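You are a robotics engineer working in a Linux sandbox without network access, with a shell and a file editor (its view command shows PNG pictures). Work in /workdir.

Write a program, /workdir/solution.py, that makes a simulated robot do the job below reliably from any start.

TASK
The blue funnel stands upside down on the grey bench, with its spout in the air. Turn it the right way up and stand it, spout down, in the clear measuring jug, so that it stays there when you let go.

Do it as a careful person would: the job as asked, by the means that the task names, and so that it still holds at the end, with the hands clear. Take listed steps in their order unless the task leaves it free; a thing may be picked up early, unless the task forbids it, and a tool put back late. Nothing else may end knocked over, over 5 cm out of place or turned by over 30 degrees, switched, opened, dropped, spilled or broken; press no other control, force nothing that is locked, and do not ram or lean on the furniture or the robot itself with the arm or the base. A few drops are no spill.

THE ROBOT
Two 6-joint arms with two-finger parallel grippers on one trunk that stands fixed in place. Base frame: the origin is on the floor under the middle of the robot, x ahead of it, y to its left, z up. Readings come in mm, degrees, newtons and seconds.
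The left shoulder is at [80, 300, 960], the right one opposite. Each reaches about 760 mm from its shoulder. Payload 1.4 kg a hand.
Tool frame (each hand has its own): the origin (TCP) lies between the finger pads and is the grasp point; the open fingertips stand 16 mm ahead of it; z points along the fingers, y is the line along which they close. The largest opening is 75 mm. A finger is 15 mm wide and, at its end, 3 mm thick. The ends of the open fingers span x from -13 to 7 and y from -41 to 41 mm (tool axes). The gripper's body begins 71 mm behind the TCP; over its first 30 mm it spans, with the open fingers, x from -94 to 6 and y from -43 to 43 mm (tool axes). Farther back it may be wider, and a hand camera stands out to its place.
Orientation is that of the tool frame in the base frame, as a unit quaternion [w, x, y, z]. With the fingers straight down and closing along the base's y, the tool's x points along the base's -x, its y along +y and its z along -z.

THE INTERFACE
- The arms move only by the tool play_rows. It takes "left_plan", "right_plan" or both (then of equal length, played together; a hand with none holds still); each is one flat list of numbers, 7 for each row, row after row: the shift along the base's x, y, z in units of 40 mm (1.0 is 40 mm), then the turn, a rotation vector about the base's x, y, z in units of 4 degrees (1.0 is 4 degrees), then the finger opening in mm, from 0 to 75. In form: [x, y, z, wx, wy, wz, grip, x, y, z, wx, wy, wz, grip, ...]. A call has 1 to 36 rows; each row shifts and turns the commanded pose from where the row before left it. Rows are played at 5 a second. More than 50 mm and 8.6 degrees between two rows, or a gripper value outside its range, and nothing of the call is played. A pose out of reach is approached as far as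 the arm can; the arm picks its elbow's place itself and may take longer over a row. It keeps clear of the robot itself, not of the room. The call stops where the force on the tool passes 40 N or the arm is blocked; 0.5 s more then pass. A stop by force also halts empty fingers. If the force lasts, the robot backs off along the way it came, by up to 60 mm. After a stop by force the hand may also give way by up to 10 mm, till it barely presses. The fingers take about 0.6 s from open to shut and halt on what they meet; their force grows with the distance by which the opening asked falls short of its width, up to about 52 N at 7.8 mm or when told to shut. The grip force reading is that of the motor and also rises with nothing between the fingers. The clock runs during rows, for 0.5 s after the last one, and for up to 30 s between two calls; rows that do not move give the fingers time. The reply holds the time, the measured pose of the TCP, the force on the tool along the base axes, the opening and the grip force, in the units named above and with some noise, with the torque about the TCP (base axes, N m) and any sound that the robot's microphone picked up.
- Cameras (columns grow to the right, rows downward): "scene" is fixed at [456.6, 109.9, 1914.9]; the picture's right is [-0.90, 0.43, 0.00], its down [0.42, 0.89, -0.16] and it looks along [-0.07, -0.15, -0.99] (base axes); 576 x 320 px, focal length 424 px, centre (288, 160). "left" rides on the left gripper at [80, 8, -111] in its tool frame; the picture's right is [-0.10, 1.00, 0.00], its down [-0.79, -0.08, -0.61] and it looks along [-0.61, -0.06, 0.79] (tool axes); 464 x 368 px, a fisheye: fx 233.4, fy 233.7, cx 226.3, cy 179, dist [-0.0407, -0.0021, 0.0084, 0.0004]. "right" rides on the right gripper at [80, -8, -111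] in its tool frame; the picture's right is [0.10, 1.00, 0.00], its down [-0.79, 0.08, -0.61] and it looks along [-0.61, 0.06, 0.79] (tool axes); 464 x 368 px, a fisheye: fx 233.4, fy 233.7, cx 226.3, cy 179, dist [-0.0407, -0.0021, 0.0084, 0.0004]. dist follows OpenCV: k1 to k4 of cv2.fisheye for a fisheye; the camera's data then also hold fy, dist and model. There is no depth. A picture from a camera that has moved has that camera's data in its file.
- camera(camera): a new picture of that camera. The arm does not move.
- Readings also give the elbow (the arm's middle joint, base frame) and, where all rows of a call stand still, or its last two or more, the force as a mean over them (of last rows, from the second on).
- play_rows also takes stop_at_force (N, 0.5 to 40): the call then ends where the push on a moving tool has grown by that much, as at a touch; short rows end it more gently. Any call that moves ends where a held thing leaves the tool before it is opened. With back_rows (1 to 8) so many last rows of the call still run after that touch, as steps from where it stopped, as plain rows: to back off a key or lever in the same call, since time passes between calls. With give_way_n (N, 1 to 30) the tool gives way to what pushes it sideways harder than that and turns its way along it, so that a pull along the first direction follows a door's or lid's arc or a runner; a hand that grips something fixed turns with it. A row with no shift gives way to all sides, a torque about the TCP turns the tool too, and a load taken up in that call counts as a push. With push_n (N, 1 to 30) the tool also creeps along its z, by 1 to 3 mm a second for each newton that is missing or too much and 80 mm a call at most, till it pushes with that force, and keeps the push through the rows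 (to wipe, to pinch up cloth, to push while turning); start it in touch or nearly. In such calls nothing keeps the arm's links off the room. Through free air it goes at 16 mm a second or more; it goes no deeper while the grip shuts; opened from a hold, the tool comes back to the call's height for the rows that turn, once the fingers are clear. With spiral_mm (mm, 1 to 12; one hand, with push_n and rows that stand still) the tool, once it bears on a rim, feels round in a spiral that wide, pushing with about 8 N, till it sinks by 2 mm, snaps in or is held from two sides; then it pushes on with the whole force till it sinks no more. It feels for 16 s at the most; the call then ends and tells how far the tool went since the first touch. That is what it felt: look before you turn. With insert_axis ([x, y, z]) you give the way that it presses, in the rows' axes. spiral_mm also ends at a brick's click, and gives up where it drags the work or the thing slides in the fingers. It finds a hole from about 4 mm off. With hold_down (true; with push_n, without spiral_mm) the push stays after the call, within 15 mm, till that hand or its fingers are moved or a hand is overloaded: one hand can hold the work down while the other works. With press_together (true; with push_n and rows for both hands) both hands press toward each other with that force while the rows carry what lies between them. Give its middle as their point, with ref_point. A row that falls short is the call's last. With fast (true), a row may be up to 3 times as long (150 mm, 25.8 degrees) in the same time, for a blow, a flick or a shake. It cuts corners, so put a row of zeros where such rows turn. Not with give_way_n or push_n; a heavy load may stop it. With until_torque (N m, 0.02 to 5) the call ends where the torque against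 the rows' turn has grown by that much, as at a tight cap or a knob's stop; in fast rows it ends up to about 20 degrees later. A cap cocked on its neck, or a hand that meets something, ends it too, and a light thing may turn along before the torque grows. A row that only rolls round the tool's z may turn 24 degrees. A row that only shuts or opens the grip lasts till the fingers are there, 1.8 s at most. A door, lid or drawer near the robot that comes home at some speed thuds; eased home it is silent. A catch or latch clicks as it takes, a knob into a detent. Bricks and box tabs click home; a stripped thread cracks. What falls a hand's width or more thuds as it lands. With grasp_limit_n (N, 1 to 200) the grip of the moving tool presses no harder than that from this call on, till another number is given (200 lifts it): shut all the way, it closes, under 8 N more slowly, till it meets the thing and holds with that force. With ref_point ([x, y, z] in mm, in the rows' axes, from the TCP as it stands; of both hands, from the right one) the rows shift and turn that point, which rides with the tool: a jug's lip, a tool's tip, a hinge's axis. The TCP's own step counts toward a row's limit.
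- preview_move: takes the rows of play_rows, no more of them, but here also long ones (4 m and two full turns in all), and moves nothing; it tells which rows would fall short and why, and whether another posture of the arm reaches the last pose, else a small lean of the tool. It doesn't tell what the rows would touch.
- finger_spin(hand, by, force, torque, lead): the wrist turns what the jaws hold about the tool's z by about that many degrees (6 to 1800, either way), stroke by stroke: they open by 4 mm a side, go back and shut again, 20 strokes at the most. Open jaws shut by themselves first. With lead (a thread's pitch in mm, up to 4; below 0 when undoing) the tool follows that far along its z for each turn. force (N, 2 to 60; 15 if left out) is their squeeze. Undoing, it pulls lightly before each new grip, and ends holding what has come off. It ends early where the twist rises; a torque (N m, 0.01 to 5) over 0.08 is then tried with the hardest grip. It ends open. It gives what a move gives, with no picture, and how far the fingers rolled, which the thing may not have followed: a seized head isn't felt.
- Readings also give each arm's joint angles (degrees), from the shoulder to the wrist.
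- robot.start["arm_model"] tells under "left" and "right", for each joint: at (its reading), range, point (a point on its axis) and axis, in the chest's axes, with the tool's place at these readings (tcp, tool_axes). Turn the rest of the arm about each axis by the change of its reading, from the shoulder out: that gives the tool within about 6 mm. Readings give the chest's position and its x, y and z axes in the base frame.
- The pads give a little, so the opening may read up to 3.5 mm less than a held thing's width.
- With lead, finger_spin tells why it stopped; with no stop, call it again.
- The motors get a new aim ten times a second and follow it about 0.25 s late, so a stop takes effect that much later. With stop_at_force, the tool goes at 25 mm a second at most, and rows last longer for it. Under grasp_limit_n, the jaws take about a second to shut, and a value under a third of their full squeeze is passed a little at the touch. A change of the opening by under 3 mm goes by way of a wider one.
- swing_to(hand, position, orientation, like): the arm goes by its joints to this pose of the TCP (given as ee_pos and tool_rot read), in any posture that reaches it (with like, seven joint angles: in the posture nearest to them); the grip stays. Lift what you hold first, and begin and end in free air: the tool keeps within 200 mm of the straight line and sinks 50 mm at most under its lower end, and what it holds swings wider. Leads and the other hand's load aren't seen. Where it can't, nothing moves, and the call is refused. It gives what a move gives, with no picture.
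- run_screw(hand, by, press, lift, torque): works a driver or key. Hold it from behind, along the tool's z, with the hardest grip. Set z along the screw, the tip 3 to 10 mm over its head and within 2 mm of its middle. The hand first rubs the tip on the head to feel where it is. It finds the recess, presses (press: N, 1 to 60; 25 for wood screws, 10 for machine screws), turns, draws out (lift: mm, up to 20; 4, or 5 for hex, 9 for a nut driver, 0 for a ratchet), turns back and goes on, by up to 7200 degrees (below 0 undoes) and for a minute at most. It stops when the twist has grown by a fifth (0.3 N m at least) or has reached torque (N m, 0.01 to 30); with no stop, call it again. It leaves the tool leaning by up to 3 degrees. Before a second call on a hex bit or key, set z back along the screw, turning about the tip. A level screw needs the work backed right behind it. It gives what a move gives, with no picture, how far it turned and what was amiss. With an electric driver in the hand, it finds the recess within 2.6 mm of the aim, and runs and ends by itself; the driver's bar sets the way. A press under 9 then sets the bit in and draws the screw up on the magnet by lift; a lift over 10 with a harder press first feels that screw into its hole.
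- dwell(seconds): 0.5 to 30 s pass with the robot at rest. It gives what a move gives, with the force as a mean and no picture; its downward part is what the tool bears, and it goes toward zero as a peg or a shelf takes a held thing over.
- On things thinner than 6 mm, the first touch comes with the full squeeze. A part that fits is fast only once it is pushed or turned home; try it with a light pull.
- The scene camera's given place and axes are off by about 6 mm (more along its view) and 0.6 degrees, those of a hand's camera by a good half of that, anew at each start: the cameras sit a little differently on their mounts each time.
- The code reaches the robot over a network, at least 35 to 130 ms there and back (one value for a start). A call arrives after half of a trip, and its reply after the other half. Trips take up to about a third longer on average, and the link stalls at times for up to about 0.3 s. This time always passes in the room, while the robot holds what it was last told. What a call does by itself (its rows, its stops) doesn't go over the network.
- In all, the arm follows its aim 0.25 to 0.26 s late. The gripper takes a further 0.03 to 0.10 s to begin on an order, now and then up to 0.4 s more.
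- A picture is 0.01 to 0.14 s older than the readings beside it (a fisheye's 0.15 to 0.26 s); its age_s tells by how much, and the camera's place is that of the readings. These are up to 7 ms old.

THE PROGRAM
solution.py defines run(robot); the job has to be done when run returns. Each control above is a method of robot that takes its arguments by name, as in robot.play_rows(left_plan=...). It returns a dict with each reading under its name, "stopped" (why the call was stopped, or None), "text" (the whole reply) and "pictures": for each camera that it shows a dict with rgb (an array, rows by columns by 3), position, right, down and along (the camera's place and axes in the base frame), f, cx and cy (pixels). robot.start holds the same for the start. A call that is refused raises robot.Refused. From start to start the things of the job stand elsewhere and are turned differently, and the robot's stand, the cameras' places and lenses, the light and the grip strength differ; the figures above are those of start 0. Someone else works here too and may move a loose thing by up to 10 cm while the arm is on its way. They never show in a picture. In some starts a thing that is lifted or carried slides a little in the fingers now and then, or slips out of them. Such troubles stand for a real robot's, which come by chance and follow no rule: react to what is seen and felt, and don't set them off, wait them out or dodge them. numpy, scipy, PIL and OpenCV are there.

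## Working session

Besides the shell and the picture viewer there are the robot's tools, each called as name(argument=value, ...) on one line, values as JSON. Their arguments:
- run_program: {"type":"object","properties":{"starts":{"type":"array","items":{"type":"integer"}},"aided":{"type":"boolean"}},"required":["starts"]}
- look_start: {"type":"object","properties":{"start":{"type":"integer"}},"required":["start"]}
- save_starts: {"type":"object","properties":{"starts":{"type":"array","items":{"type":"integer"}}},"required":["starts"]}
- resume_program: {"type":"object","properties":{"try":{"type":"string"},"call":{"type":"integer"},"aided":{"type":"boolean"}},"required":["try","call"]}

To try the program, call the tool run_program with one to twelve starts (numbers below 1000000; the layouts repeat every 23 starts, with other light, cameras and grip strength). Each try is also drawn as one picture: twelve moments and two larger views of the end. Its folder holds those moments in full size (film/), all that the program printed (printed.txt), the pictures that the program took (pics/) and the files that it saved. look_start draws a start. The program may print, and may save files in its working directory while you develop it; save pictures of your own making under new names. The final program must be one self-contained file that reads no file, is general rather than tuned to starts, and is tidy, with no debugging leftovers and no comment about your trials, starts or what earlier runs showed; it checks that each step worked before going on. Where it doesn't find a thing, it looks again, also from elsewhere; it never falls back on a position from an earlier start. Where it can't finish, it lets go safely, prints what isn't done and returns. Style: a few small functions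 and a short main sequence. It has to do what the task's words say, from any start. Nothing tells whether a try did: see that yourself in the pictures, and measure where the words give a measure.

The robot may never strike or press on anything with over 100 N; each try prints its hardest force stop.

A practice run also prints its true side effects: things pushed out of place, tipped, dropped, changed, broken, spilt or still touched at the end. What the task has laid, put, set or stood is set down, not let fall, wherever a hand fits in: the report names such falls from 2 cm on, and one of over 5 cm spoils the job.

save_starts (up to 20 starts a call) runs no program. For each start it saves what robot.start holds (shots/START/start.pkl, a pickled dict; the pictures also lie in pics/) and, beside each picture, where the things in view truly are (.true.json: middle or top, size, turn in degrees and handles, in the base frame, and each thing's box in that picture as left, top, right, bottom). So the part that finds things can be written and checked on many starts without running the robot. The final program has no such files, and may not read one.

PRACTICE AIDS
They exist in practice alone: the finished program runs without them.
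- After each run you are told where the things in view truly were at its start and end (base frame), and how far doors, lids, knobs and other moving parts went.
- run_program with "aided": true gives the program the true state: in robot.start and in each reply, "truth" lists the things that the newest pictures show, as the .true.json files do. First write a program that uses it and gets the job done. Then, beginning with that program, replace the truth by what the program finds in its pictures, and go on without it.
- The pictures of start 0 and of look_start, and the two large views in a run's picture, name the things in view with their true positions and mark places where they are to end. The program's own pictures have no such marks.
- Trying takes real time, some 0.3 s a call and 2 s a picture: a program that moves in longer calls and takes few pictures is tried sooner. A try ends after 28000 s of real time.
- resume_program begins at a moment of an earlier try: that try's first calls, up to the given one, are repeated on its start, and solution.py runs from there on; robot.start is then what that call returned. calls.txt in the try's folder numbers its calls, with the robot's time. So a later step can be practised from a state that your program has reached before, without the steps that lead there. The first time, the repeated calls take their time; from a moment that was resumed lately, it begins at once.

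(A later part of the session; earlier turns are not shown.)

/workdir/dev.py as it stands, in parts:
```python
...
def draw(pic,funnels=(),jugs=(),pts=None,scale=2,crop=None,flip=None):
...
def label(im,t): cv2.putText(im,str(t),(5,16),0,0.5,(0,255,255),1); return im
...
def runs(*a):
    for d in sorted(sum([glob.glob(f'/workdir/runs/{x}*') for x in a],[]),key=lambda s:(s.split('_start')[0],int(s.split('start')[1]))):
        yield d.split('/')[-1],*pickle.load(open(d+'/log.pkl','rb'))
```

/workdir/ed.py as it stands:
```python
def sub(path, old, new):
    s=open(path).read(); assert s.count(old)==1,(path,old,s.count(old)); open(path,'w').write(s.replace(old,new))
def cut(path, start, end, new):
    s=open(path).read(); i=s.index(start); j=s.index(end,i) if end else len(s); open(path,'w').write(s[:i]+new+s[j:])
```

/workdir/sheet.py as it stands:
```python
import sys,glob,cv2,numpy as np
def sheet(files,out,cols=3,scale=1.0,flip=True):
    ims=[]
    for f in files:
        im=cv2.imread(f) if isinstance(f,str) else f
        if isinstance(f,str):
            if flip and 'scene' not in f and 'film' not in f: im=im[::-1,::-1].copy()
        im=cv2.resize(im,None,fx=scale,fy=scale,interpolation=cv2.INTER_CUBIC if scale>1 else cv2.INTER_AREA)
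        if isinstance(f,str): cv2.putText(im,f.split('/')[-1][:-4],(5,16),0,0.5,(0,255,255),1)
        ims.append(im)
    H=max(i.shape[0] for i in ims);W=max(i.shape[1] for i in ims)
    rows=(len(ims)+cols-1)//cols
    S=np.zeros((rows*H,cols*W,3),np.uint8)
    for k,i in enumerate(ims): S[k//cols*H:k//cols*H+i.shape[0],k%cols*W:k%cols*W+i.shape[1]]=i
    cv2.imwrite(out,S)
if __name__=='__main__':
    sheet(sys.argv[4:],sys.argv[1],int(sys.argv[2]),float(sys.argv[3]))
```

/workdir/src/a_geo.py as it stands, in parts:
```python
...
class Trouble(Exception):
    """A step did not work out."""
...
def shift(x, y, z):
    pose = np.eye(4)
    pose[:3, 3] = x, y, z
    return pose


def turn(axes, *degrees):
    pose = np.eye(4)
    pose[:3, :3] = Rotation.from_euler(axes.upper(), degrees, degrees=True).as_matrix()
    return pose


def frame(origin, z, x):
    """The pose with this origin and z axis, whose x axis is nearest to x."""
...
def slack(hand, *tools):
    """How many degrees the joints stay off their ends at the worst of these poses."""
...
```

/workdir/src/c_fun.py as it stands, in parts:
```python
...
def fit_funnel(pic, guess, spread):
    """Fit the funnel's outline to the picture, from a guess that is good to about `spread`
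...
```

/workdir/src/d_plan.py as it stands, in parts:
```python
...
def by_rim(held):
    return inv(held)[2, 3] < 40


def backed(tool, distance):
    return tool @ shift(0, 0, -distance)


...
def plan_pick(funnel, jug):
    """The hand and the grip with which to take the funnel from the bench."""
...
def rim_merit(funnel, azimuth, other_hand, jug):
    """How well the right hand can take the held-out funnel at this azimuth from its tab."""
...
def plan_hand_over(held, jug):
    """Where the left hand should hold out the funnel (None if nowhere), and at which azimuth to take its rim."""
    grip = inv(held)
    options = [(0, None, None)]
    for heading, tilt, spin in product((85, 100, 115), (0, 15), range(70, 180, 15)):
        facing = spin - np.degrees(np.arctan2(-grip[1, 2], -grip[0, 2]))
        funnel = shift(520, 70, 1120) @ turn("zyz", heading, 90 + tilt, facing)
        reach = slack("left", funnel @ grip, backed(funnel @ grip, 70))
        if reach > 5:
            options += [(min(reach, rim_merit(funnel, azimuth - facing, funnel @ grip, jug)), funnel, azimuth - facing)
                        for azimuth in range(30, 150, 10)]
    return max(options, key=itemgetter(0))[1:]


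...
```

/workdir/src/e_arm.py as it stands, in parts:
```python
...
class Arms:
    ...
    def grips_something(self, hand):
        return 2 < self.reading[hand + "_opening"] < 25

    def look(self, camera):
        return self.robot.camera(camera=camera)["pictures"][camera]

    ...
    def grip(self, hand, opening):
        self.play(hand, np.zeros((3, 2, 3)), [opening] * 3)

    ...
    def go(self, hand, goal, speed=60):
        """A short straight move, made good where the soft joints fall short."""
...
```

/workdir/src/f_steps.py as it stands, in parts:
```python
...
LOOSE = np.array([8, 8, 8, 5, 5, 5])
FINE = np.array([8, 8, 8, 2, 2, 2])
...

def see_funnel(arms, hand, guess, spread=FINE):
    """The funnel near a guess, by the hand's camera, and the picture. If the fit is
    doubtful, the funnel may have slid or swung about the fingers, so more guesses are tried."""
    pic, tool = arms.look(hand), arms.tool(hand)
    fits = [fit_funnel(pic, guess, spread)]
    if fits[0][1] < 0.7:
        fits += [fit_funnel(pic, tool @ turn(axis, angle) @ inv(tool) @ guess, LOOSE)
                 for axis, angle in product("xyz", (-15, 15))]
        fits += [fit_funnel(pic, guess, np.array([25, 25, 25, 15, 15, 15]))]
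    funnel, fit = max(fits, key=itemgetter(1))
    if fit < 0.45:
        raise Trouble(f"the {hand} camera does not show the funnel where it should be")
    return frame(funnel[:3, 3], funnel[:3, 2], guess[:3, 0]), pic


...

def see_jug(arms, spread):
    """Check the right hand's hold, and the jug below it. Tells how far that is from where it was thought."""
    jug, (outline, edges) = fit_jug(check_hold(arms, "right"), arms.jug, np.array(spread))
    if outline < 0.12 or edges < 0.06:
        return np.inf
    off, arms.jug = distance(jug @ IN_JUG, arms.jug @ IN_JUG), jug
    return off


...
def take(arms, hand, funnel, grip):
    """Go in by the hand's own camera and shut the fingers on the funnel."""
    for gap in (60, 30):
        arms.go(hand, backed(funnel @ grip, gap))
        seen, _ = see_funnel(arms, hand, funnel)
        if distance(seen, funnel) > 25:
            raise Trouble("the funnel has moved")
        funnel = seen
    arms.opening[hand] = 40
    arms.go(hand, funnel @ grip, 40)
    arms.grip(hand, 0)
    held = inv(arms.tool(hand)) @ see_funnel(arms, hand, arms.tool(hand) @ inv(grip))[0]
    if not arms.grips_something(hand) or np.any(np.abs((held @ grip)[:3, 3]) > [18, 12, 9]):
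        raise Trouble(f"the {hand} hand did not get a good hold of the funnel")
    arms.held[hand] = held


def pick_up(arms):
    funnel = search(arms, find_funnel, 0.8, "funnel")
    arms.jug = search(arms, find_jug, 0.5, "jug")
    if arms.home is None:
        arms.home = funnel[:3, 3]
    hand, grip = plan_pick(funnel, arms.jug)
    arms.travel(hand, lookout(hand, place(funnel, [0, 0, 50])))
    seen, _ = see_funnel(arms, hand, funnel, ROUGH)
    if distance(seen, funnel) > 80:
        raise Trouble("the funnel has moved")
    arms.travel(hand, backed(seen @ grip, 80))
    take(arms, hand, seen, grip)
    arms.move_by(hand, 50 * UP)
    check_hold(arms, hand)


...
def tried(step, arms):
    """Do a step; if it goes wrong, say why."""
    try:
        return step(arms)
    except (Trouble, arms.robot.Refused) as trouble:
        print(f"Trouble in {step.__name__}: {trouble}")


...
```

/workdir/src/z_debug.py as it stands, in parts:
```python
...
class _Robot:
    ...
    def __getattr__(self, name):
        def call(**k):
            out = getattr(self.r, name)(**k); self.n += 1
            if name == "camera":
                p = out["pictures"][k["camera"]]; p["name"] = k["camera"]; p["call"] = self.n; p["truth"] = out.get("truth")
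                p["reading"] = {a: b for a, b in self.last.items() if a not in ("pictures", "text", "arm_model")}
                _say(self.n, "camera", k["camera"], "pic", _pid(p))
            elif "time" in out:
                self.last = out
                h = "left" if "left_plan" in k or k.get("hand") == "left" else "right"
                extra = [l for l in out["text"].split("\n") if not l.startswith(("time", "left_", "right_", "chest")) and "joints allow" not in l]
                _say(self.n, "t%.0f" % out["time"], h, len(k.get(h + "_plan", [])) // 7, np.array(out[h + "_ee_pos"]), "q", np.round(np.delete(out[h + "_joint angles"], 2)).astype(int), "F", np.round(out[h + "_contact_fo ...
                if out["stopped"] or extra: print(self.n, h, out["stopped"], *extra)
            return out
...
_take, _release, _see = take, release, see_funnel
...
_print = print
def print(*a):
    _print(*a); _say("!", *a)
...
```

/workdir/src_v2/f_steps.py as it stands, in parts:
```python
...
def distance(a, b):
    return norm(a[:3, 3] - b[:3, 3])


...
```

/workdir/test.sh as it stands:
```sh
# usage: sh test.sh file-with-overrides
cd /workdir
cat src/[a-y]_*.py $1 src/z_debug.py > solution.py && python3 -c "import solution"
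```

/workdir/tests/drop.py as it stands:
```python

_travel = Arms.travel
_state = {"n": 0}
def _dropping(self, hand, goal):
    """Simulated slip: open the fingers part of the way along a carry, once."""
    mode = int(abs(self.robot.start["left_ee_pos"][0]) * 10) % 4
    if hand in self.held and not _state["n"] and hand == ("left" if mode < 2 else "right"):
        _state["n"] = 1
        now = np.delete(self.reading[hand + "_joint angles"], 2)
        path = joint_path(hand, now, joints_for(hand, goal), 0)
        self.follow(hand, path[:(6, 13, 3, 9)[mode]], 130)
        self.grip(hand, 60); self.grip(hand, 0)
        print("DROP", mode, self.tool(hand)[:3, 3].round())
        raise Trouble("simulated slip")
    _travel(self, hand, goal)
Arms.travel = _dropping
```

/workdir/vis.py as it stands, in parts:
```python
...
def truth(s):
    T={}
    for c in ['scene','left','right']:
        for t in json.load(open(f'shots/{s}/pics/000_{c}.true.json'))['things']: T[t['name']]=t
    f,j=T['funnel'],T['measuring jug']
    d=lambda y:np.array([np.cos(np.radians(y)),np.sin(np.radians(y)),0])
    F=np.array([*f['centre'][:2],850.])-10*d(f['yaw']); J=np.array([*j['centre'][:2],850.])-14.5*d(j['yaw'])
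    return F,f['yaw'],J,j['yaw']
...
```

View /workdir/runs/028_start8/film.png

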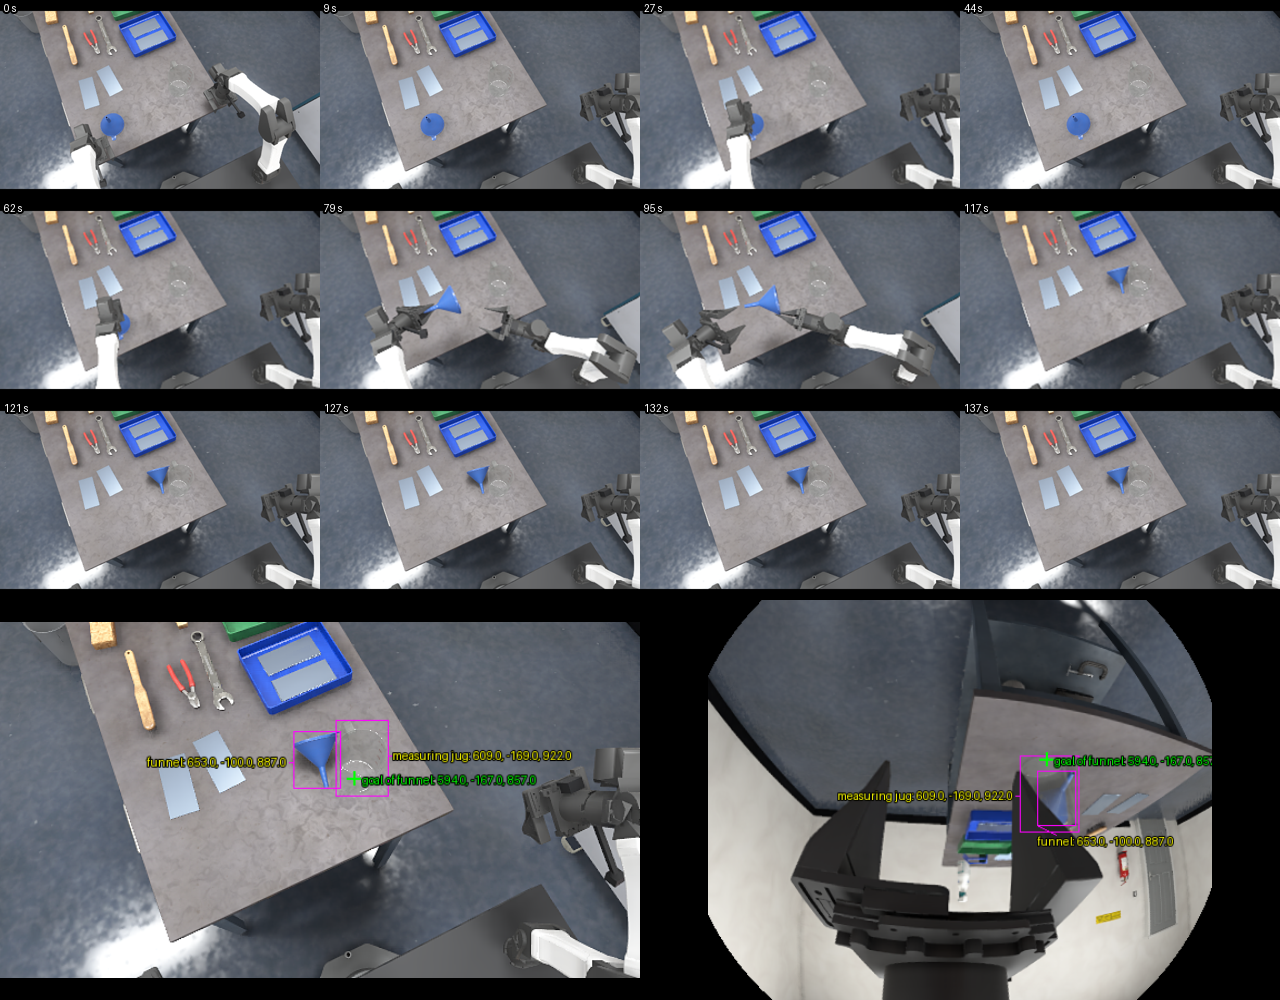

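```bash
cd /workdir && grep -A42 'DROP' runs/028_start0/trace.txt | cut -c1-170; grep -A32 'DROP' runs/028_start7/trace.txt | cut -c1-170;  grep -A32 'DROP' runs/028_start9/trace.txt | cut -c1-170 | tail -22
```

```text
! DROP 2 [ 491.   51. 1128.]
! Trouble in carry_on: simulated slip
41 t69 right 0 [ 491.1   51.4 1127.6] q [28 28 59 31 53  5] F [-4 -1 -3] o 0.0 40.3 
42 t72 right 5 [ 491.2   51.2 1127.5] q [28 28 59 31 53  5] F [0 0 0] o 75.0 0.0 
43 t74 right 9 [ 470.4   -6.1 1161.8] q [23 19 65 36 49  2] F [2 1 1] o 75.0 0.1 
44 t79 right 24 [ 268.1 -394.  1094. ] q [-30 -20  96  77  75 -27] F [1 0 2] o 75.0 0.2 
45 camera scene pic 13
   find_funnel pic 13 [483.5  22.6 903.1] [-91. -18. -38.] q 98.0 0.9s
46 camera scene pic 14
   find_jug pic 14 [ 495.6 -132.1  850. ] [  0.   0. 100.] q 95.0 0.3s
47 t85 left 20 [ 345.1   84.7 1026.4] q [37 -1 98 50 91  0] F [0 0 1] o 75.0 0.1 
48 camera left pic 15
   see_funnel pic 15 [492.7   4.  917.4] [-90. -16. -40.] d [  9.2 -18.5  14.3] [ 0.7 -1.1 -1. ] q 96
49 t93 left 34 [368.1 -38.9 940.7] q [  65   44   66   78  126 -101] F [-2  6 -1] o 75.0 0.1 
50 t94 left 5 [376.5 -35.2 927.3] q [  63   44   69   73  126 -103] F [-1 -2  1] o 75.0 0.1 
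51 t96 left 4 [376.9 -31.4 922.5] q [  63   44   70   73  126 -103] F [-1 -1 -1] o 75.0 0.1 
52 t97 left 4 [377.5 -31.1 925.6] q [  63   44   70   74  126 -103] F [ 0  0 -2] o 75.0 0.0 
53 camera left pic 16
   see_funnel pic 16 [476.   19.1 894.8] [-92. -18. -34.] d [-16.7  15.1 -22.6] [-1.1  3.4  1.1] q 56 0 89 89 19 89 89 89
! Trouble in carry_on: the funnel has moved
54 t99 right 0 [ 267.7 -394.  1093.7] q [-30 -20  96  77  75 -27] F [1 0 1] o 75.0 0.1 
55 t101 left 9 [354.4 -49.7 980.1] q [ 67  44  56  87 126 -98] F [-2  7 -1] o 75.0 0.0  left hand out of reach, approached as far as the arm can: row 6 (row 6: joint 4 at
! 55 left None left hand out of reach, approached as far as the arm can: row 6 (row 6: joint 4 at its end (1 is at the shoulder); short by 11.0 mm and 0.0 degrees)
56 t108 left 36 [ 269.8  388.7 1084.3] q [-28 -20  98  76  76 -27] F [3 1 3] o 75.0 0.0 
57 t110 left 4 [ 267.9  390.1 1084.8] q [-29 -21  99  76  75 -27] F [2 1 1] o 75.0 0.0 
58 camera scene pic 17
   find_funnel pic 17 [483.5  22.5 903.1] [-91. -17. -38.] q 98.0 0.9s
59 camera scene pic 18
   find_jug pic 18 [ 495.3 -132.4  850. ] [  0.   0. 100.] q 98.0 0.3s
60 t116 left 20 [ 346.3   83.5 1019.8] q [37 -1 99 49 90  0] F [-1  2 -1] o 75.0 0.1 
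61 camera left pic 19
   see_funnel pic 19 [492.3   4.6 918. ] [-90. -16. -40.] d [  8.8 -17.8  14.8] [ 0.6 -1.4 -0.9] q 95
62 t123 left 34 [369.3 -39.2 945.1] q [  64   44   65   78  126 -101] F [0 3 0] o 75.0 0.1 
63 t125 left 5 [376.1 -34.8 928.3] q [  64   44   69   73  126 -103] F [ 0 -2  0] o 75.0 0.0 
64 t126 left 4 [376.7 -31.2 924.2] q [  63   44   70   73  127 -103] F [ 0 -2  0] o 75.0 0.1 
65 t128 left 4 [377.3 -30.6 924.8] q [  63   44   70   73  127 -103] F [ 0 -1  0] o 75.0 0.0 
66 camera left pic 20
   see_funnel pic 20 [475.8  18.9 894.1] [-92. -18. -33.] d [-16.5  14.2 -23.9] [-1.2  4.2  1.1] q 56 0 89 90 21 90 89 90
! Trouble in carry_on: the funnel has moved
67 t129 right 0 [ 267.6 -394.2 1093.3] q [-30 -20  96  77  75 -27] F [0 0 2] o 75.0 0.1 
68 t131 left 9 [351.4 -48.4 976.3] q [ 67  45  57  88 127 -98] F [ 0  2 -1] o 75.0 0.0  left hand out of reach, approached as far as the arm can: row 6 (row 6: joint 4 at
! 68 left None left hand out of reach, approached as far as the arm can: row 6 (row 6: joint 4 at its end (1 is at the shoulder); short by 7.0 mm and 0.0 degrees)
69 t139 left 36 [ 269.6  387.5 1087.7] q [-27 -20  97  76  77 -26] F [ 2 -1  0] o 75.0 0.1 
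! DROP 3 [ 496.  -16. 1124.]
! Trouble in carry_on: simulated slip
43 t79 right 0 [ 496.1  -15.9 1123.5] q [ 31   7  94   7  81 -12] F [2 3 1] o 0.0 45.0 
44 t81 right 5 [ 496.3  -15.9 1124.6] q [ 31   7  94   6  81 -12] F [4 2 2] o 75.0 0.0 
45 t83 right 9 [ 447.1  -57.3 1150.2] q [ 30  -7 103  10  80 -12] F [2 1 1] o 75.0 0.1 
46 t88 right 22 [ 267.  -393.5 1087. ] q [-30 -20  97  77  76 -27] F [ 0  2 -3] o 75.0 0.0 
47 camera scene pic 13
   find_funnel pic 13 [603.1  59.4 903.2] [-73.  56. -38.] q 95.0 0.8s
48 camera scene pic 14
   find_jug pic 14 [ 551.6 -178.6  850. ] [  0.   0. 100.] q 107.0 0.3s
49 t94 left 20 [ 457.6  133.7 1020.1] q [23 16 80 52 90  0] F [-4  2 -1] o 75.0 0.0 
50 camera left pic 15
   see_funnel pic 15 [602.7  67.9 895.9] [-76.  54. -37.] d [-0.4  8.6 -7.3] [0.  1.1 1.5] q 87
51 t96 left 7 [504.9 139.  937.7] q [ 18  31  76  47  82 -15] F [-4  0  1] o 75.0 0.0 
52 t98 left 5 [511.1 135.5 916.1] q [ 19  33  78  43  82 -15] F [1 0 2] o 75.0 0.1 
53 t99 left 4 [509.7 135.8 913.5] q [ 19  33  78  43  82 -15] F [-2  0  1] o 75.0 0.0 
54 camera left pic 16
   see_funnel pic 16 [604.8  68.  898.5] [-76.  53. -38.] d [2.1 0.1 2.7] [-0.5 -0.4  0.4] q 77
55 t101 left 6 [519.6 128.5 886. ] q [ 19  37  78  40  82 -15] F [-6  2  0] o 75.0 0.0 
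56 t103 left 4 [522.8 126.3 888.8] q [ 19  37  77  40  82 -14] F [-1  1  0] o 75.0 0.1 
57 camera left pic 17
   see_funnel pic 17 [606.3  66.3 898.4] [-75.  53. -38.] d [ 1.5 -1.7 -0.1] [-0.2 -0.4 -0.1] q 71
58 t105 left 7 [532.8 118.1 865.1] q [ 20  41  77  36  82 -14] F [-6  2  0] o 40.0 0.1 
59 t106 left 4 [533.8 117.5 865.3] q [ 20  41  76  36  82 -14] F [-7  3  2] o 40.0 0.1 
60 t108 left 4 [534.3 117.3 865.1] q [ 20  41  76  36  82 -14] F [-7  3  2] o 40.0 0.2 
61 t109 left 5 [539.1 114.7 865. ] q [ 20  42  76  35  82 -14] F [-3  2  2] o 17.1 58.9 
62 camera left pic 18
   fit_funnel pic 18 [603.8  69.5 907.3] [-75.  52. -40.] d [-6.3  5.3  4.3] [0.1 0.  0.6] q 30.0 0.1s
   fit_funnel pic 18 [602.7  71.2 912.2] [-74.  50. -45.] d [-8.5  5.1  9. ] [-1.9 -2.1 -0.6] q 31.0 0.1s
   fit_funnel pic 18 [602.3  71.4 913.2] [-73.  50. -46.] d [-6.4  8.8  9.9] [-2.9 -2.   1.8] q 31.0 0.1s
   fit_funnel pic 18 [595.7  78.  928.2] [-67.  44. -59.] d [-4.1  6.2  4. ] [1.5 1.9 2.1] q 31.0 0.1s
   fit_funnel pic 18 [608.5  62.4 876.1] [-80.  59. -13.] d [-7.1  2.2 -3. ] [ 1.8  0.1 -0.8] q 30.0 0.1s
   fit_funnel pic 18 [616.2  76.3 895.4] [-83.  45. -32.] d [-5.8 -9.6 -5.9] [ 3.8  2.4 -8. ] q 19.0 0.1s
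48 camera left pic 15
   see_funnel pic 15 [511.2  96.7 882.2] [-92.  21. -34.] d [ 10.2   4.1 -20.9] [ 1.   2.5 -1. ] q 91
49 t94 left 9 [408.6 118.7 926.3] q [27 28 80 62 93 13] F [-4  3 -1] o 74.5 0.2 
50 t95 left 5 [415.4 117.  914.6] q [27 30 81 60 93 14] F [0 0 1] o 74.5 0.1 
51 t97 left 4 [414.8 118.  907.6] q [27 30 82 59 93 14] F [0 0 2] o 74.5 0.0 
52 camera left pic 16
   see_funnel pic 16 [516.3 102.3 892.6] [-92.  19. -34.] d [ 5.1  5.6 10.4] [-0.4  0.1  1.1] q 65 64 15 64 32 31 32 64
53 t99 left 5 [424.7 121.8 890.5] q [26 32 83 56 92 14] F [-1  0  2] o 74.5 0.0 
54 camera left pic 17
   see_funnel pic 17 [517.6 101.3 892.6] [-92.  19. -35.] d [ 1.3 -1.  -0. ] [-0.1 -0.6 -0.2] q 60 59 59 60 59 59 61 60
55 t102 left 7 [440.7 116.6 871. ] q [25 34 85 49 93 14] F [-1  0  5] o 39.8 0.2 
56 t104 left 5 [441.3 116.  868.6] q [26 34 86 48 93 13] F [-1  0  8] o 39.8 0.9 
57 t106 left 6 [440.8 115.7 868.2] q [26 34 85 48 93 13] F [-4  3 10] o 39.8 0.2 
58 t108 left 5 [436.5 117.4 863. ] q [26 34 86 48 93 13] F [-3  1 10] o 14.8 51.8 
59 camera left pic 18
   fit_funnel pic 18 [536.7  95.4 902.8] [-91.  19. -38.] d [14.1 -4.   4. ] [ 0.1 -0.1  0.3] q 31.0 0.1s
   fit_funnel pic 18 [535.8  96.2 903.4] [-91.  18. -37.] d [14.   1.   5.1] [-3.1  0.9  2. ] q 31.0 0.1s
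   fit_funnel pic 18 [535.1  96.7 905.5] [-90.  18. -39.] d [11.5 -6.8  7.3] [-2.1 -0.7 -2.9] q 31.0 0.1s
   fit_funnel pic 18 [522.9 100.  927.1] [-78.  14. -61.] d [12.2 -2.   6.8] [-0.1 -0.2  1.3] q 29.0 0.1s
   fit_funnel pic 18 [542.4  94.1 879.3] [-97.  20. -16.] d [13.7 -3.9  4.5] [ 1.  -2.4  0.4] q 31.0 0.1s
   fit_funnel pic 18 [536.6  99.4 902.4] [-91.  15. -39.] d [ 12.1 -24.3   4.3] [  7.   -1.7 -10.5] q 28.0 0.1s
   fit_funnel pic 18 [533.5  93.9 907.2] [-89.  20. -40.] d [18.9 17.6  8.9] [-5.1  0.1 12.9] q 27.0 0.1s
```

```bash
cd /workdir && python3 - <<'EOF'
from dev import *
ims=[]
for d,LOG,PICS in runs('028_start7','028_start9'):
    for i in (16,17,18):
        F=[l['out'][0] for l in LOG if l['pic']==i][:1]
        ims.append(label(cv2.resize(draw(PICS[i],F),None,fx=.65,fy=.65,interpolation=cv2.INTER_AREA),f'{d} {i}'))
sheet(ims,'pics/a.png',3)
EOF
```

```text
(no output)
```

View /workdir/pics/a.png

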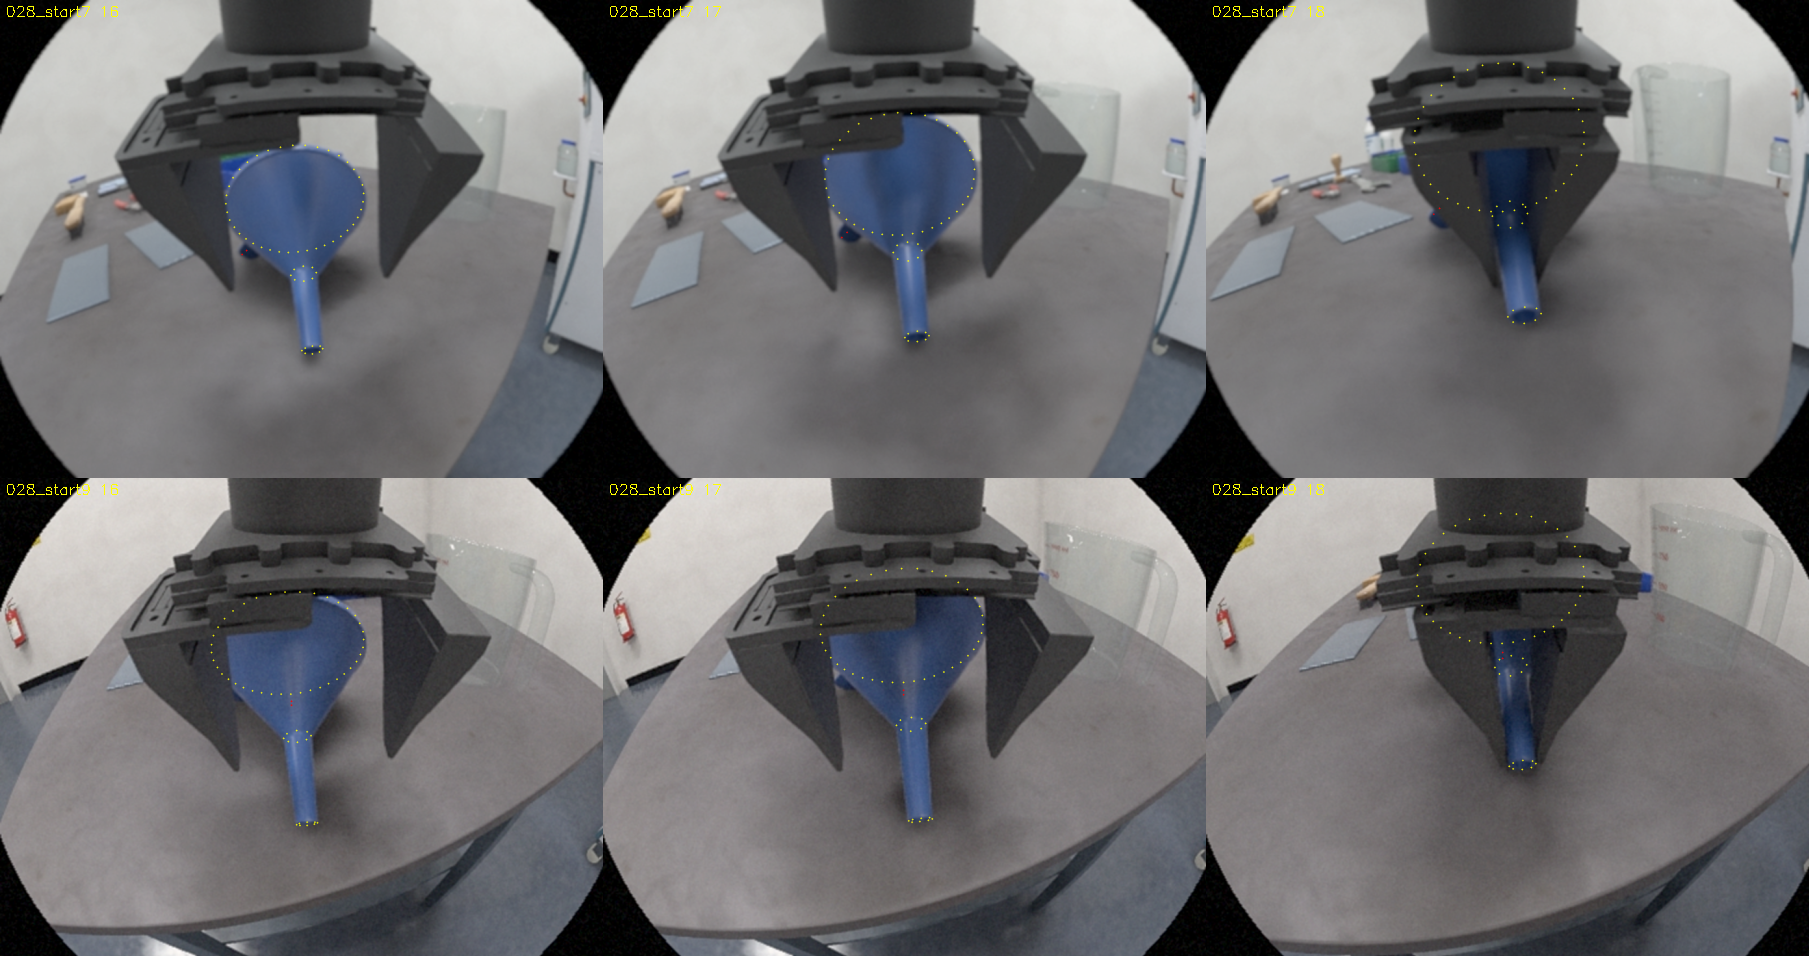

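```bash
cd /workdir && cat > t19.py <<'EOF'
from dev import *
src=open('src/d_plan.py').read()
for pos in ('520, 70, 1120','560, 70, 1100','590, 70, 1100','590, 50, 1080','620, 60, 1090'):
    exec(src.replace('520, 70, 1120',pos))
    out=[]
    for s in range(23):
        F,y,J,jy=truth(s); f=shift(*F)@turn('z',y); j=shift(*J)@turn('z',jy)
        h,g=plan_pick(f,j); H,az=plan_hand_over(inv(g),j)
        out.append(min(round(rim_merit(H,az,H@g,j)),round(slack('left',H@g,backed(H@g,70)))))
    print(pos,out)
EOF
python3 t19.py
```

```text
520, 70, 1120 [28, 28, 28, 34, 28, 28, 28, 28, 25, 28, 28, 34, 28, 28, 28, 27, 27, 28, 28, 28, 25, 28, 28]
560, 70, 1100 [28, 28, 28, 34, 28, 28, 28, 28, 20, 28, 28, 34, 28, 28, 27, 27, 28, 28, 28, 28, 17, 28, 28]
590, 70, 1100 [25, 28, 25, 34, 25, 25, 28, 25, 21, 25, 25, 34, 28, 25, 25, 23, 23, 25, 28, 25, 14, 26, 25]
590, 50, 1080 [29, 29, 29, 32, 29, 29, 29, 29, 18, 29, 29, 32, 29, 29, 25, 25, 19, 29, 29, 29, 13, 29, 29]
620, 60, 1090 [22, 29, 22, 30, 26, 26, 27, 26, 13, 22, 22, 31, 29, 26, 22, 20, 12, 22, 29, 26, 9, 26, 26]
```

```bash
cd /workdir && python3 - <<'EOF'
from ed import *
f='src/f_steps.py'
sub('src/d_plan.py','520, 70, 1120','575, 60, 1105')
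cut(f,'def see_funnel','def see_jug','''def see_funnel(arms, hand, guess, spread=FINE, least=0.45):
    """The funnel near a guess, by the hand's camera, and the picture. If the fit is
    doubtful, the funnel may have slid or swung about the fingers, so more guesses are tried."""
    pic, tool = arms.look(hand), arms.tool(hand)
    funnel, fit = fit_funnel(pic, guess, spread)
    if fit < 0.7:
        fits = [fit_funnel(pic, tool @ turn(axis, angle) @ inv(tool) @ guess, LOOSE)
                for axis, angle in product("xyz", (-15, 15))] + [fit_funnel(pic, guess, WIDE)]
        funnel, fit = max([(funnel, fit)] + [other for other in fits if other[1] > fit + 0.03], key=itemgetter(1))
    if fit < least:
        raise Trouble(f"the {hand} camera does not show the funnel where it should be")
    return frame(funnel[:3, 3], funnel[:3, 2], guess[:3, 0]), pic


def see_hold(arms, hand, held):
    """How the funnel sits in the hand, given how it should, and the picture."""
    if not arms.grips_something(hand):
        raise Trouble(f"the funnel is not in the {hand} hand")
    least = 0.45 if by_rim(held) else 0.25  # fingers shut on the spout may hide the bowl
    funnel, pic = see_funnel(arms, hand, arms.tool(hand) @ held, FINE, least)
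    return inv(arms.tool(hand)) @ funnel, pic


def check_hold(arms, hand):
    arms.held[hand], pic = see_hold(arms, hand, arms.held[hand])
    return pic


''')
sub(f,'ROUGH = ','WIDE = np.array([25, 25, 25, 15, 15, 15])  # how far off a guess may be, in mm and degrees\nROUGH = ')
cut(f,'    for gap in (60, 30):','def pick_up','''    for gap, allowed in ((65, 45), (30, 20)):
        arms.go(hand, backed(funnel @ grip, gap))
        seen, _ = see_funnel(arms, hand, funnel)
        if distance(seen, funnel) > allowed:
            raise Trouble("the funnel has moved")
        funnel = seen
    arms.opening[hand] = 40
    arms.go(hand, funnel @ grip, 40)
    arms.grip(hand, 0)
    held, _ = see_hold(arms, hand, inv(grip))
    if np.any(np.abs((held @ grip)[:3, 3]) > [18, 12, 10]):
        raise Trouble(f"the {hand} hand did not get a good hold of the funnel")
    arms.held[hand] = held


''')
sub('src/z_debug.py','''def see_funnel(arms, hand, guess, spread=FINE):
    n = len(_LOG), len(_OUT)
    r = _see(arms, hand, guess, spread)''','''def see_funnel(arms, hand, guess, *more):
    n = len(_LOG), len(_OUT)
    r = _see(arms, hand, guess, *more)''')
sub('src/z_debug.py','''if out["stopped"] or extra: print(self.n, h, out["stopped"], *extra)''','''if out["stopped"] or extra: _print(self.n, h, str(out["stopped"] or extra)[:100])''')
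sub('src/z_debug.py','''out["stopped"] or "", *extra)''','''*extra)''')
EOF
sed -i 's/path\[:(6, 13, 3, 9)\[mode\]\]/path[:(9, 16, 3, 9)[mode]]/; s/mode = int(abs(self.robot.start\["left_ee_pos"\]\[0\]) \* 10) % 4/mode = int(abs(self.robot.start["right_ee_pos"][1]) * 10) % 4/' tests/drop.py; sh test.sh tests/drop.py
```

```text
(no output)
```

run_program(starts=[0,1,2,5,6,7,9,10,13,14,16,19], aided=true)

```text
start 0: the program ran to its end; ended at 187 s after 104 calls; force stops 0; side effects: none; picture: runs/029_start0/film.png
truly, at the start (base frame, mm): funnel middle [503.0, 179.0, 912.0], turned 37.0 degrees; measuring jug middle [495.0, -115.0, 922.0], turned 105.0 degrees; steel coupon middle [720.0, 260.0, 851.0], turned 174.0 degrees; steel coupon middle [740.0, 140.0, 851.0], turned -175.0 degrees
truly, at the end (base frame, mm): funnel middle [497.0, -122.0, 942.0], turned 118.0 degrees; measuring jug middle [494.0, -116.0, 922.0], turned 107.0 degrees
37 right ['heard: thud']
DROP 3 [ 516.    2. 1133.]
Trouble in carry_on: simulated slip
Done: the funnel stands in the jug.

start 1: the program ran to its end; ended at 182 s after 104 calls; force stops 0; side effects: none; picture: runs/029_start1/film.png
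truly, at the start (base frame, mm): funnel middle [477.0, 156.0, 912.0], turned -135.0 degrees; measuring jug middle [698.0, -158.0, 922.0], turned 52.0 degrees; steel coupon middle [770.0, 160.0, 851.0], turned 174.0 degrees; safety drawer middle [758.0, 122.0, 734.0], slid to 0.0 (shut 0.0, open 400.0)
truly, at the end (base frame, mm): funnel middle [704.0, -166.0, 940.0], turned 75.0 degrees; measuring jug middle [698.0, -159.0, 922.0], turned 52.0 degrees
truly, parts that move: safety drawer slides from 0 (shut) to 400 (open) mm: 0 at the start, 0 to 0 on the way, 0 at the end
39 right ['heard: thud']
DROP 2 [ 538.   47. 1120.]
Trouble in carry_on: simulated slip
Done: the funnel stands in the jug.

start 2: the program ran to its end; ended at 191 s after 103 calls; force stops 0; side effects: none; picture: runs/029_start2/film.png
truly, at the start (base frame, mm): funnel middle [506.0, 248.0, 912.0], turned -86.0 degrees; measuring jug middle [444.0, -25.0, 922.0], turned -145.0 degrees; steel coupon middle [720.0, 260.0, 851.0], turned 174.0 degrees; safety drawer middle [708.0, 222.0, 734.0], slid to 0.0 (shut 0.0, open 400.0); steel coupon middle [740.0, 140.0, 851.0], turned -175.0 degrees
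truly, at the end (base frame, mm): funnel middle [457.0, -3.0, 943.0], turned 99.0 degrees; measuring jug middle [444.0, -26.0, 922.0], turned -146.0 degrees
truly, parts that move: safety drawer slides from 0 (shut) to 400 (open) mm: 0 at the start, 0 to 0 on the way, 0 at the end
36 right ['heard: thud']
DROP 2 [ 530.   66. 1136.]
Trouble in carry_on: simulated slip
Done: the funnel stands in the jug.

start 5: the program ran to its end; ended at 143 s after 81 calls; force stops 0; side effects: none; picture: runs/029_start5/film.png
truly, at the start (base frame, mm): funnel middle [482.0, 192.0, 912.0], turned -69.0 degrees; measuring jug middle [586.0, -126.0, 922.0], turned -153.0 degrees; steel coupon middle [770.0, 210.0, 851.0], turned 174.0 degrees; steel coupon middle [790.0, 90.0, 851.0], turned -175.0 degrees
truly, at the end (base frame, mm): funnel middle [612.0, -109.0, 943.0], turned 48.0 degrees; measuring jug middle [587.0, -125.0, 922.0], turned -153.0 degrees
DROP 0 [ 520.  165. 1016.]
Trouble in carry_on: simulated slip
Done: the funnel stands in the jug.

start 6: the program ran to its end; ended at 142 s after 84 calls; force stops 0; side effects: none; picture: runs/029_start6/film.png
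truly, at the start (base frame, mm): funnel middle [444.0, 95.0, 912.0], turned -73.0 degrees; measuring jug middle [513.0, -315.0, 922.0], turned -49.0 degrees; steel coupon middle [720.0, 160.0, 851.0], turned 174.0 degrees; safety drawer middle [708.0, 122.0, 734.0], slid to 0.0 (shut 0.0, open 400.0); steel coupon middle [740.0, 40.0, 851.0], turned -175.0 degrees
truly, at the end (base frame, mm): funnel middle [532.0, -299.0, 945.0], turned -8.0 degrees; measuring jug middle [513.0, -315.0, 922.0], turned -49.0 degrees
truly, parts that move: safety drawer slides from 0 (shut) to 400 (open) mm: 0 at the start, 0 to 0 on the way, 0 at the end
DROP 0 [ 516.   86. 1023.]
Trouble in carry_on: simulated slip
Done: the funnel stands in the jug.

start 7: the program ran to its end; ended at 150 s after 85 calls; force stops 0; side effects: none; picture: runs/029_start7/film.png
truly, at the start (base frame, mm): funnel middle [536.0, 56.0, 912.0], turned -115.0 degrees; measuring jug middle [551.0, -161.0, 922.0], turned 78.0 degrees; steel coupon middle [770.0, 260.0, 851.0], turned 174.0 degrees; steel coupon middle [790.0, 140.0, 851.0], turned -175.0 degrees
truly, at the end (base frame, mm): funnel middle [568.0, -162.0, 943.0], turned 71.0 degrees; measuring jug middle [551.0, -161.0, 922.0], turned 78.0 degrees
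DROP 0 [ 540.   42. 1010.]
Trouble in carry_on: simulated slip
Done: the funnel stands in the jug.

start 9: the program ran to its end; ended at 150 s after 85 calls; force stops 0; side effects: none; picture: runs/029_start9/film.png
truly, at the start (base frame, mm): funnel middle [528.0, 173.0, 912.0], turned -89.0 degrees; measuring jug middle [519.0, -101.0, 922.0], turned 170.0 degrees; steel coupon middle [720.0, 260.0, 851.0], turned 174.0 degrees; steel coupon middle [740.0, 140.0, 851.0], turned -175.0 degrees
truly, at the end (base frame, mm): funnel middle [546.0, -79.0, 941.0], turned 62.0 degrees; measuring jug middle [519.0, -101.0, 922.0], turned 170.0 degrees
21 left ['heard: thud']
DROP 1 [ 564.  141. 1048.]
Trouble in carry_on: simulated slip
Done: the funnel stands in the jug.

start 10: the program ran to its end; ended at 146 s after 83 calls; force stops 0; side effects: none; picture: runs/029_start10/film.png
truly, at the start (base frame, mm): funnel middle [565.0, 234.0, 912.0], turned -75.0 degrees; measuring jug middle [516.0, -73.0, 922.0], turned 154.0 degrees; steel coupon middle [770.0, 260.0, 851.0], turned 174.0 degrees; steel coupon middle [790.0, 140.0, 851.0], turned -175.0 degrees
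truly, at the end (base frame, mm): funnel middle [541.0, -65.0, 943.0], turned 75.0 degrees; measuring jug middle [517.0, -72.0, 922.0], turned 154.0 degrees
DROP 1 [ 582.  165. 1060.]
Trouble in carry_on: simulated slip
Done: the funnel stands in the jug.

start 13: the program ran to its end; ended at 148 s after 82 calls; force stops 0; side effects: none; picture: runs/029_start13/film.png
truly, at the start (base frame, mm): funnel middle [453.0, 36.0, 912.0], turned 75.0 degrees; measuring jug middle [472.0, -235.0, 922.0], turned 113.0 degrees; steel coupon middle [720.0, 210.0, 851.0], turned 174.0 degrees; safety drawer middle [708.0, 172.0, 734.0], slid to 0.0 (shut 0.0, open 400.0); steel coupon middle [740.0, 90.0, 851.0], turned -175.0 degrees
truly, at the end (base frame, mm): funnel middle [483.0, -257.0, 940.0], turned -115.0 degrees; measuring jug middle [473.0, -235.0, 922.0], turned 113.0 degrees
truly, parts that move: safety drawer slides from 0 (shut) to 400 (open) mm: 0 at the start, 0 to 0 on the way, 0 at the end
DROP 0 [ 528.   31. 1006.]
Trouble in carry_on: simulated slip
Done: the funnel stands in the jug.

start 14: the program ran to its end; ended at 222 s after 119 calls; force stops 0; side effects: none; picture: runs/029_start14/film.png
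truly, at the start (base frame, mm): funnel middle [466.0, 174.0, 912.0], turned 127.0 degrees; measuring jug middle [507.0, -84.0, 922.0], turned -90.0 degrees; steel coupon middle [720.0, 210.0, 851.0], turned 174.0 degrees; steel coupon middle [740.0, 90.0, 851.0], turned -175.0 degrees
truly, at the end (base frame, mm): funnel middle [524.0, -68.0, 943.0], turned 92.0 degrees; measuring jug middle [511.0, -98.0, 922.0], turned -105.0 degrees
truly, parts that move: safety drawer slides from 0 (shut) to 400 (open) mm: 0 at the start, 0 to 0 on the way, 0 at the end
Trouble in carry_on: the funnel has moved
47 right ['heard: thud']
DROP 2 [ 568.   47. 1095.]
Trouble in carry_on: simulated slip
Done: the funnel stands in the jug.

start 16: the program ran to its end; ended at 206 s after 112 calls; force stops 0; side effects: none; picture: runs/029_start16/film.png
truly, at the start (base frame, mm): funnel middle [499.0, 128.0, 912.0], turned -175.0 degrees; measuring jug middle [574.0, -126.0, 922.0], turned 11.0 degrees; steel coupon middle [770.0, 210.0, 851.0], turned 174.0 degrees; safety drawer middle [758.0, 172.0, 734.0], slid to 0.0 (shut 0.0, open 400.0); steel coupon middle [790.0, 90.0, 851.0], turned -175.0 degrees
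truly, at the end (base frame, mm): funnel middle [559.0, -116.0, 943.0], turned 96.0 degrees; measuring jug middle [574.0, -126.0, 922.0], turned 11.0 degrees
truly, parts that move: safety drawer slides from 0 (shut) to 400 (open) mm: 0 at the start, 0 to 0 on the way, 0 at the end
Trouble in carry_on: the funnel has moved
49 right ['heard: thud']
DROP 3 [ 532.   -3. 1110.]
Trouble in carry_on: simulated slip
Done: the funnel stands in the jug.

start 19: the program ran to its end; ended at 184 s after 99 calls; force stops 0; side effects: none; picture: runs/029_start19/film.png
truly, at the start (base frame, mm): funnel middle [488.0, 191.0, 912.0], turned 12.0 degrees; measuring jug middle [537.0, -209.0, 922.0], turned -34.0 degrees; steel coupon middle [770.0, 210.0, 851.0], turned 174.0 degrees; steel coupon middle [790.0, 90.0, 851.0], turned -175.0 degrees
truly, at the end (base frame, mm): funnel middle [518.0, -212.0, 943.0], turned -67.0 degrees; measuring jug middle [533.0, -210.0, 922.0], turned -34.0 degrees
40 right ['heard: thud']
DROP 3 [ 532.  -22. 1135.]
Trouble in carry_on: simulated slip
Done: the funnel stands in the jug.
```

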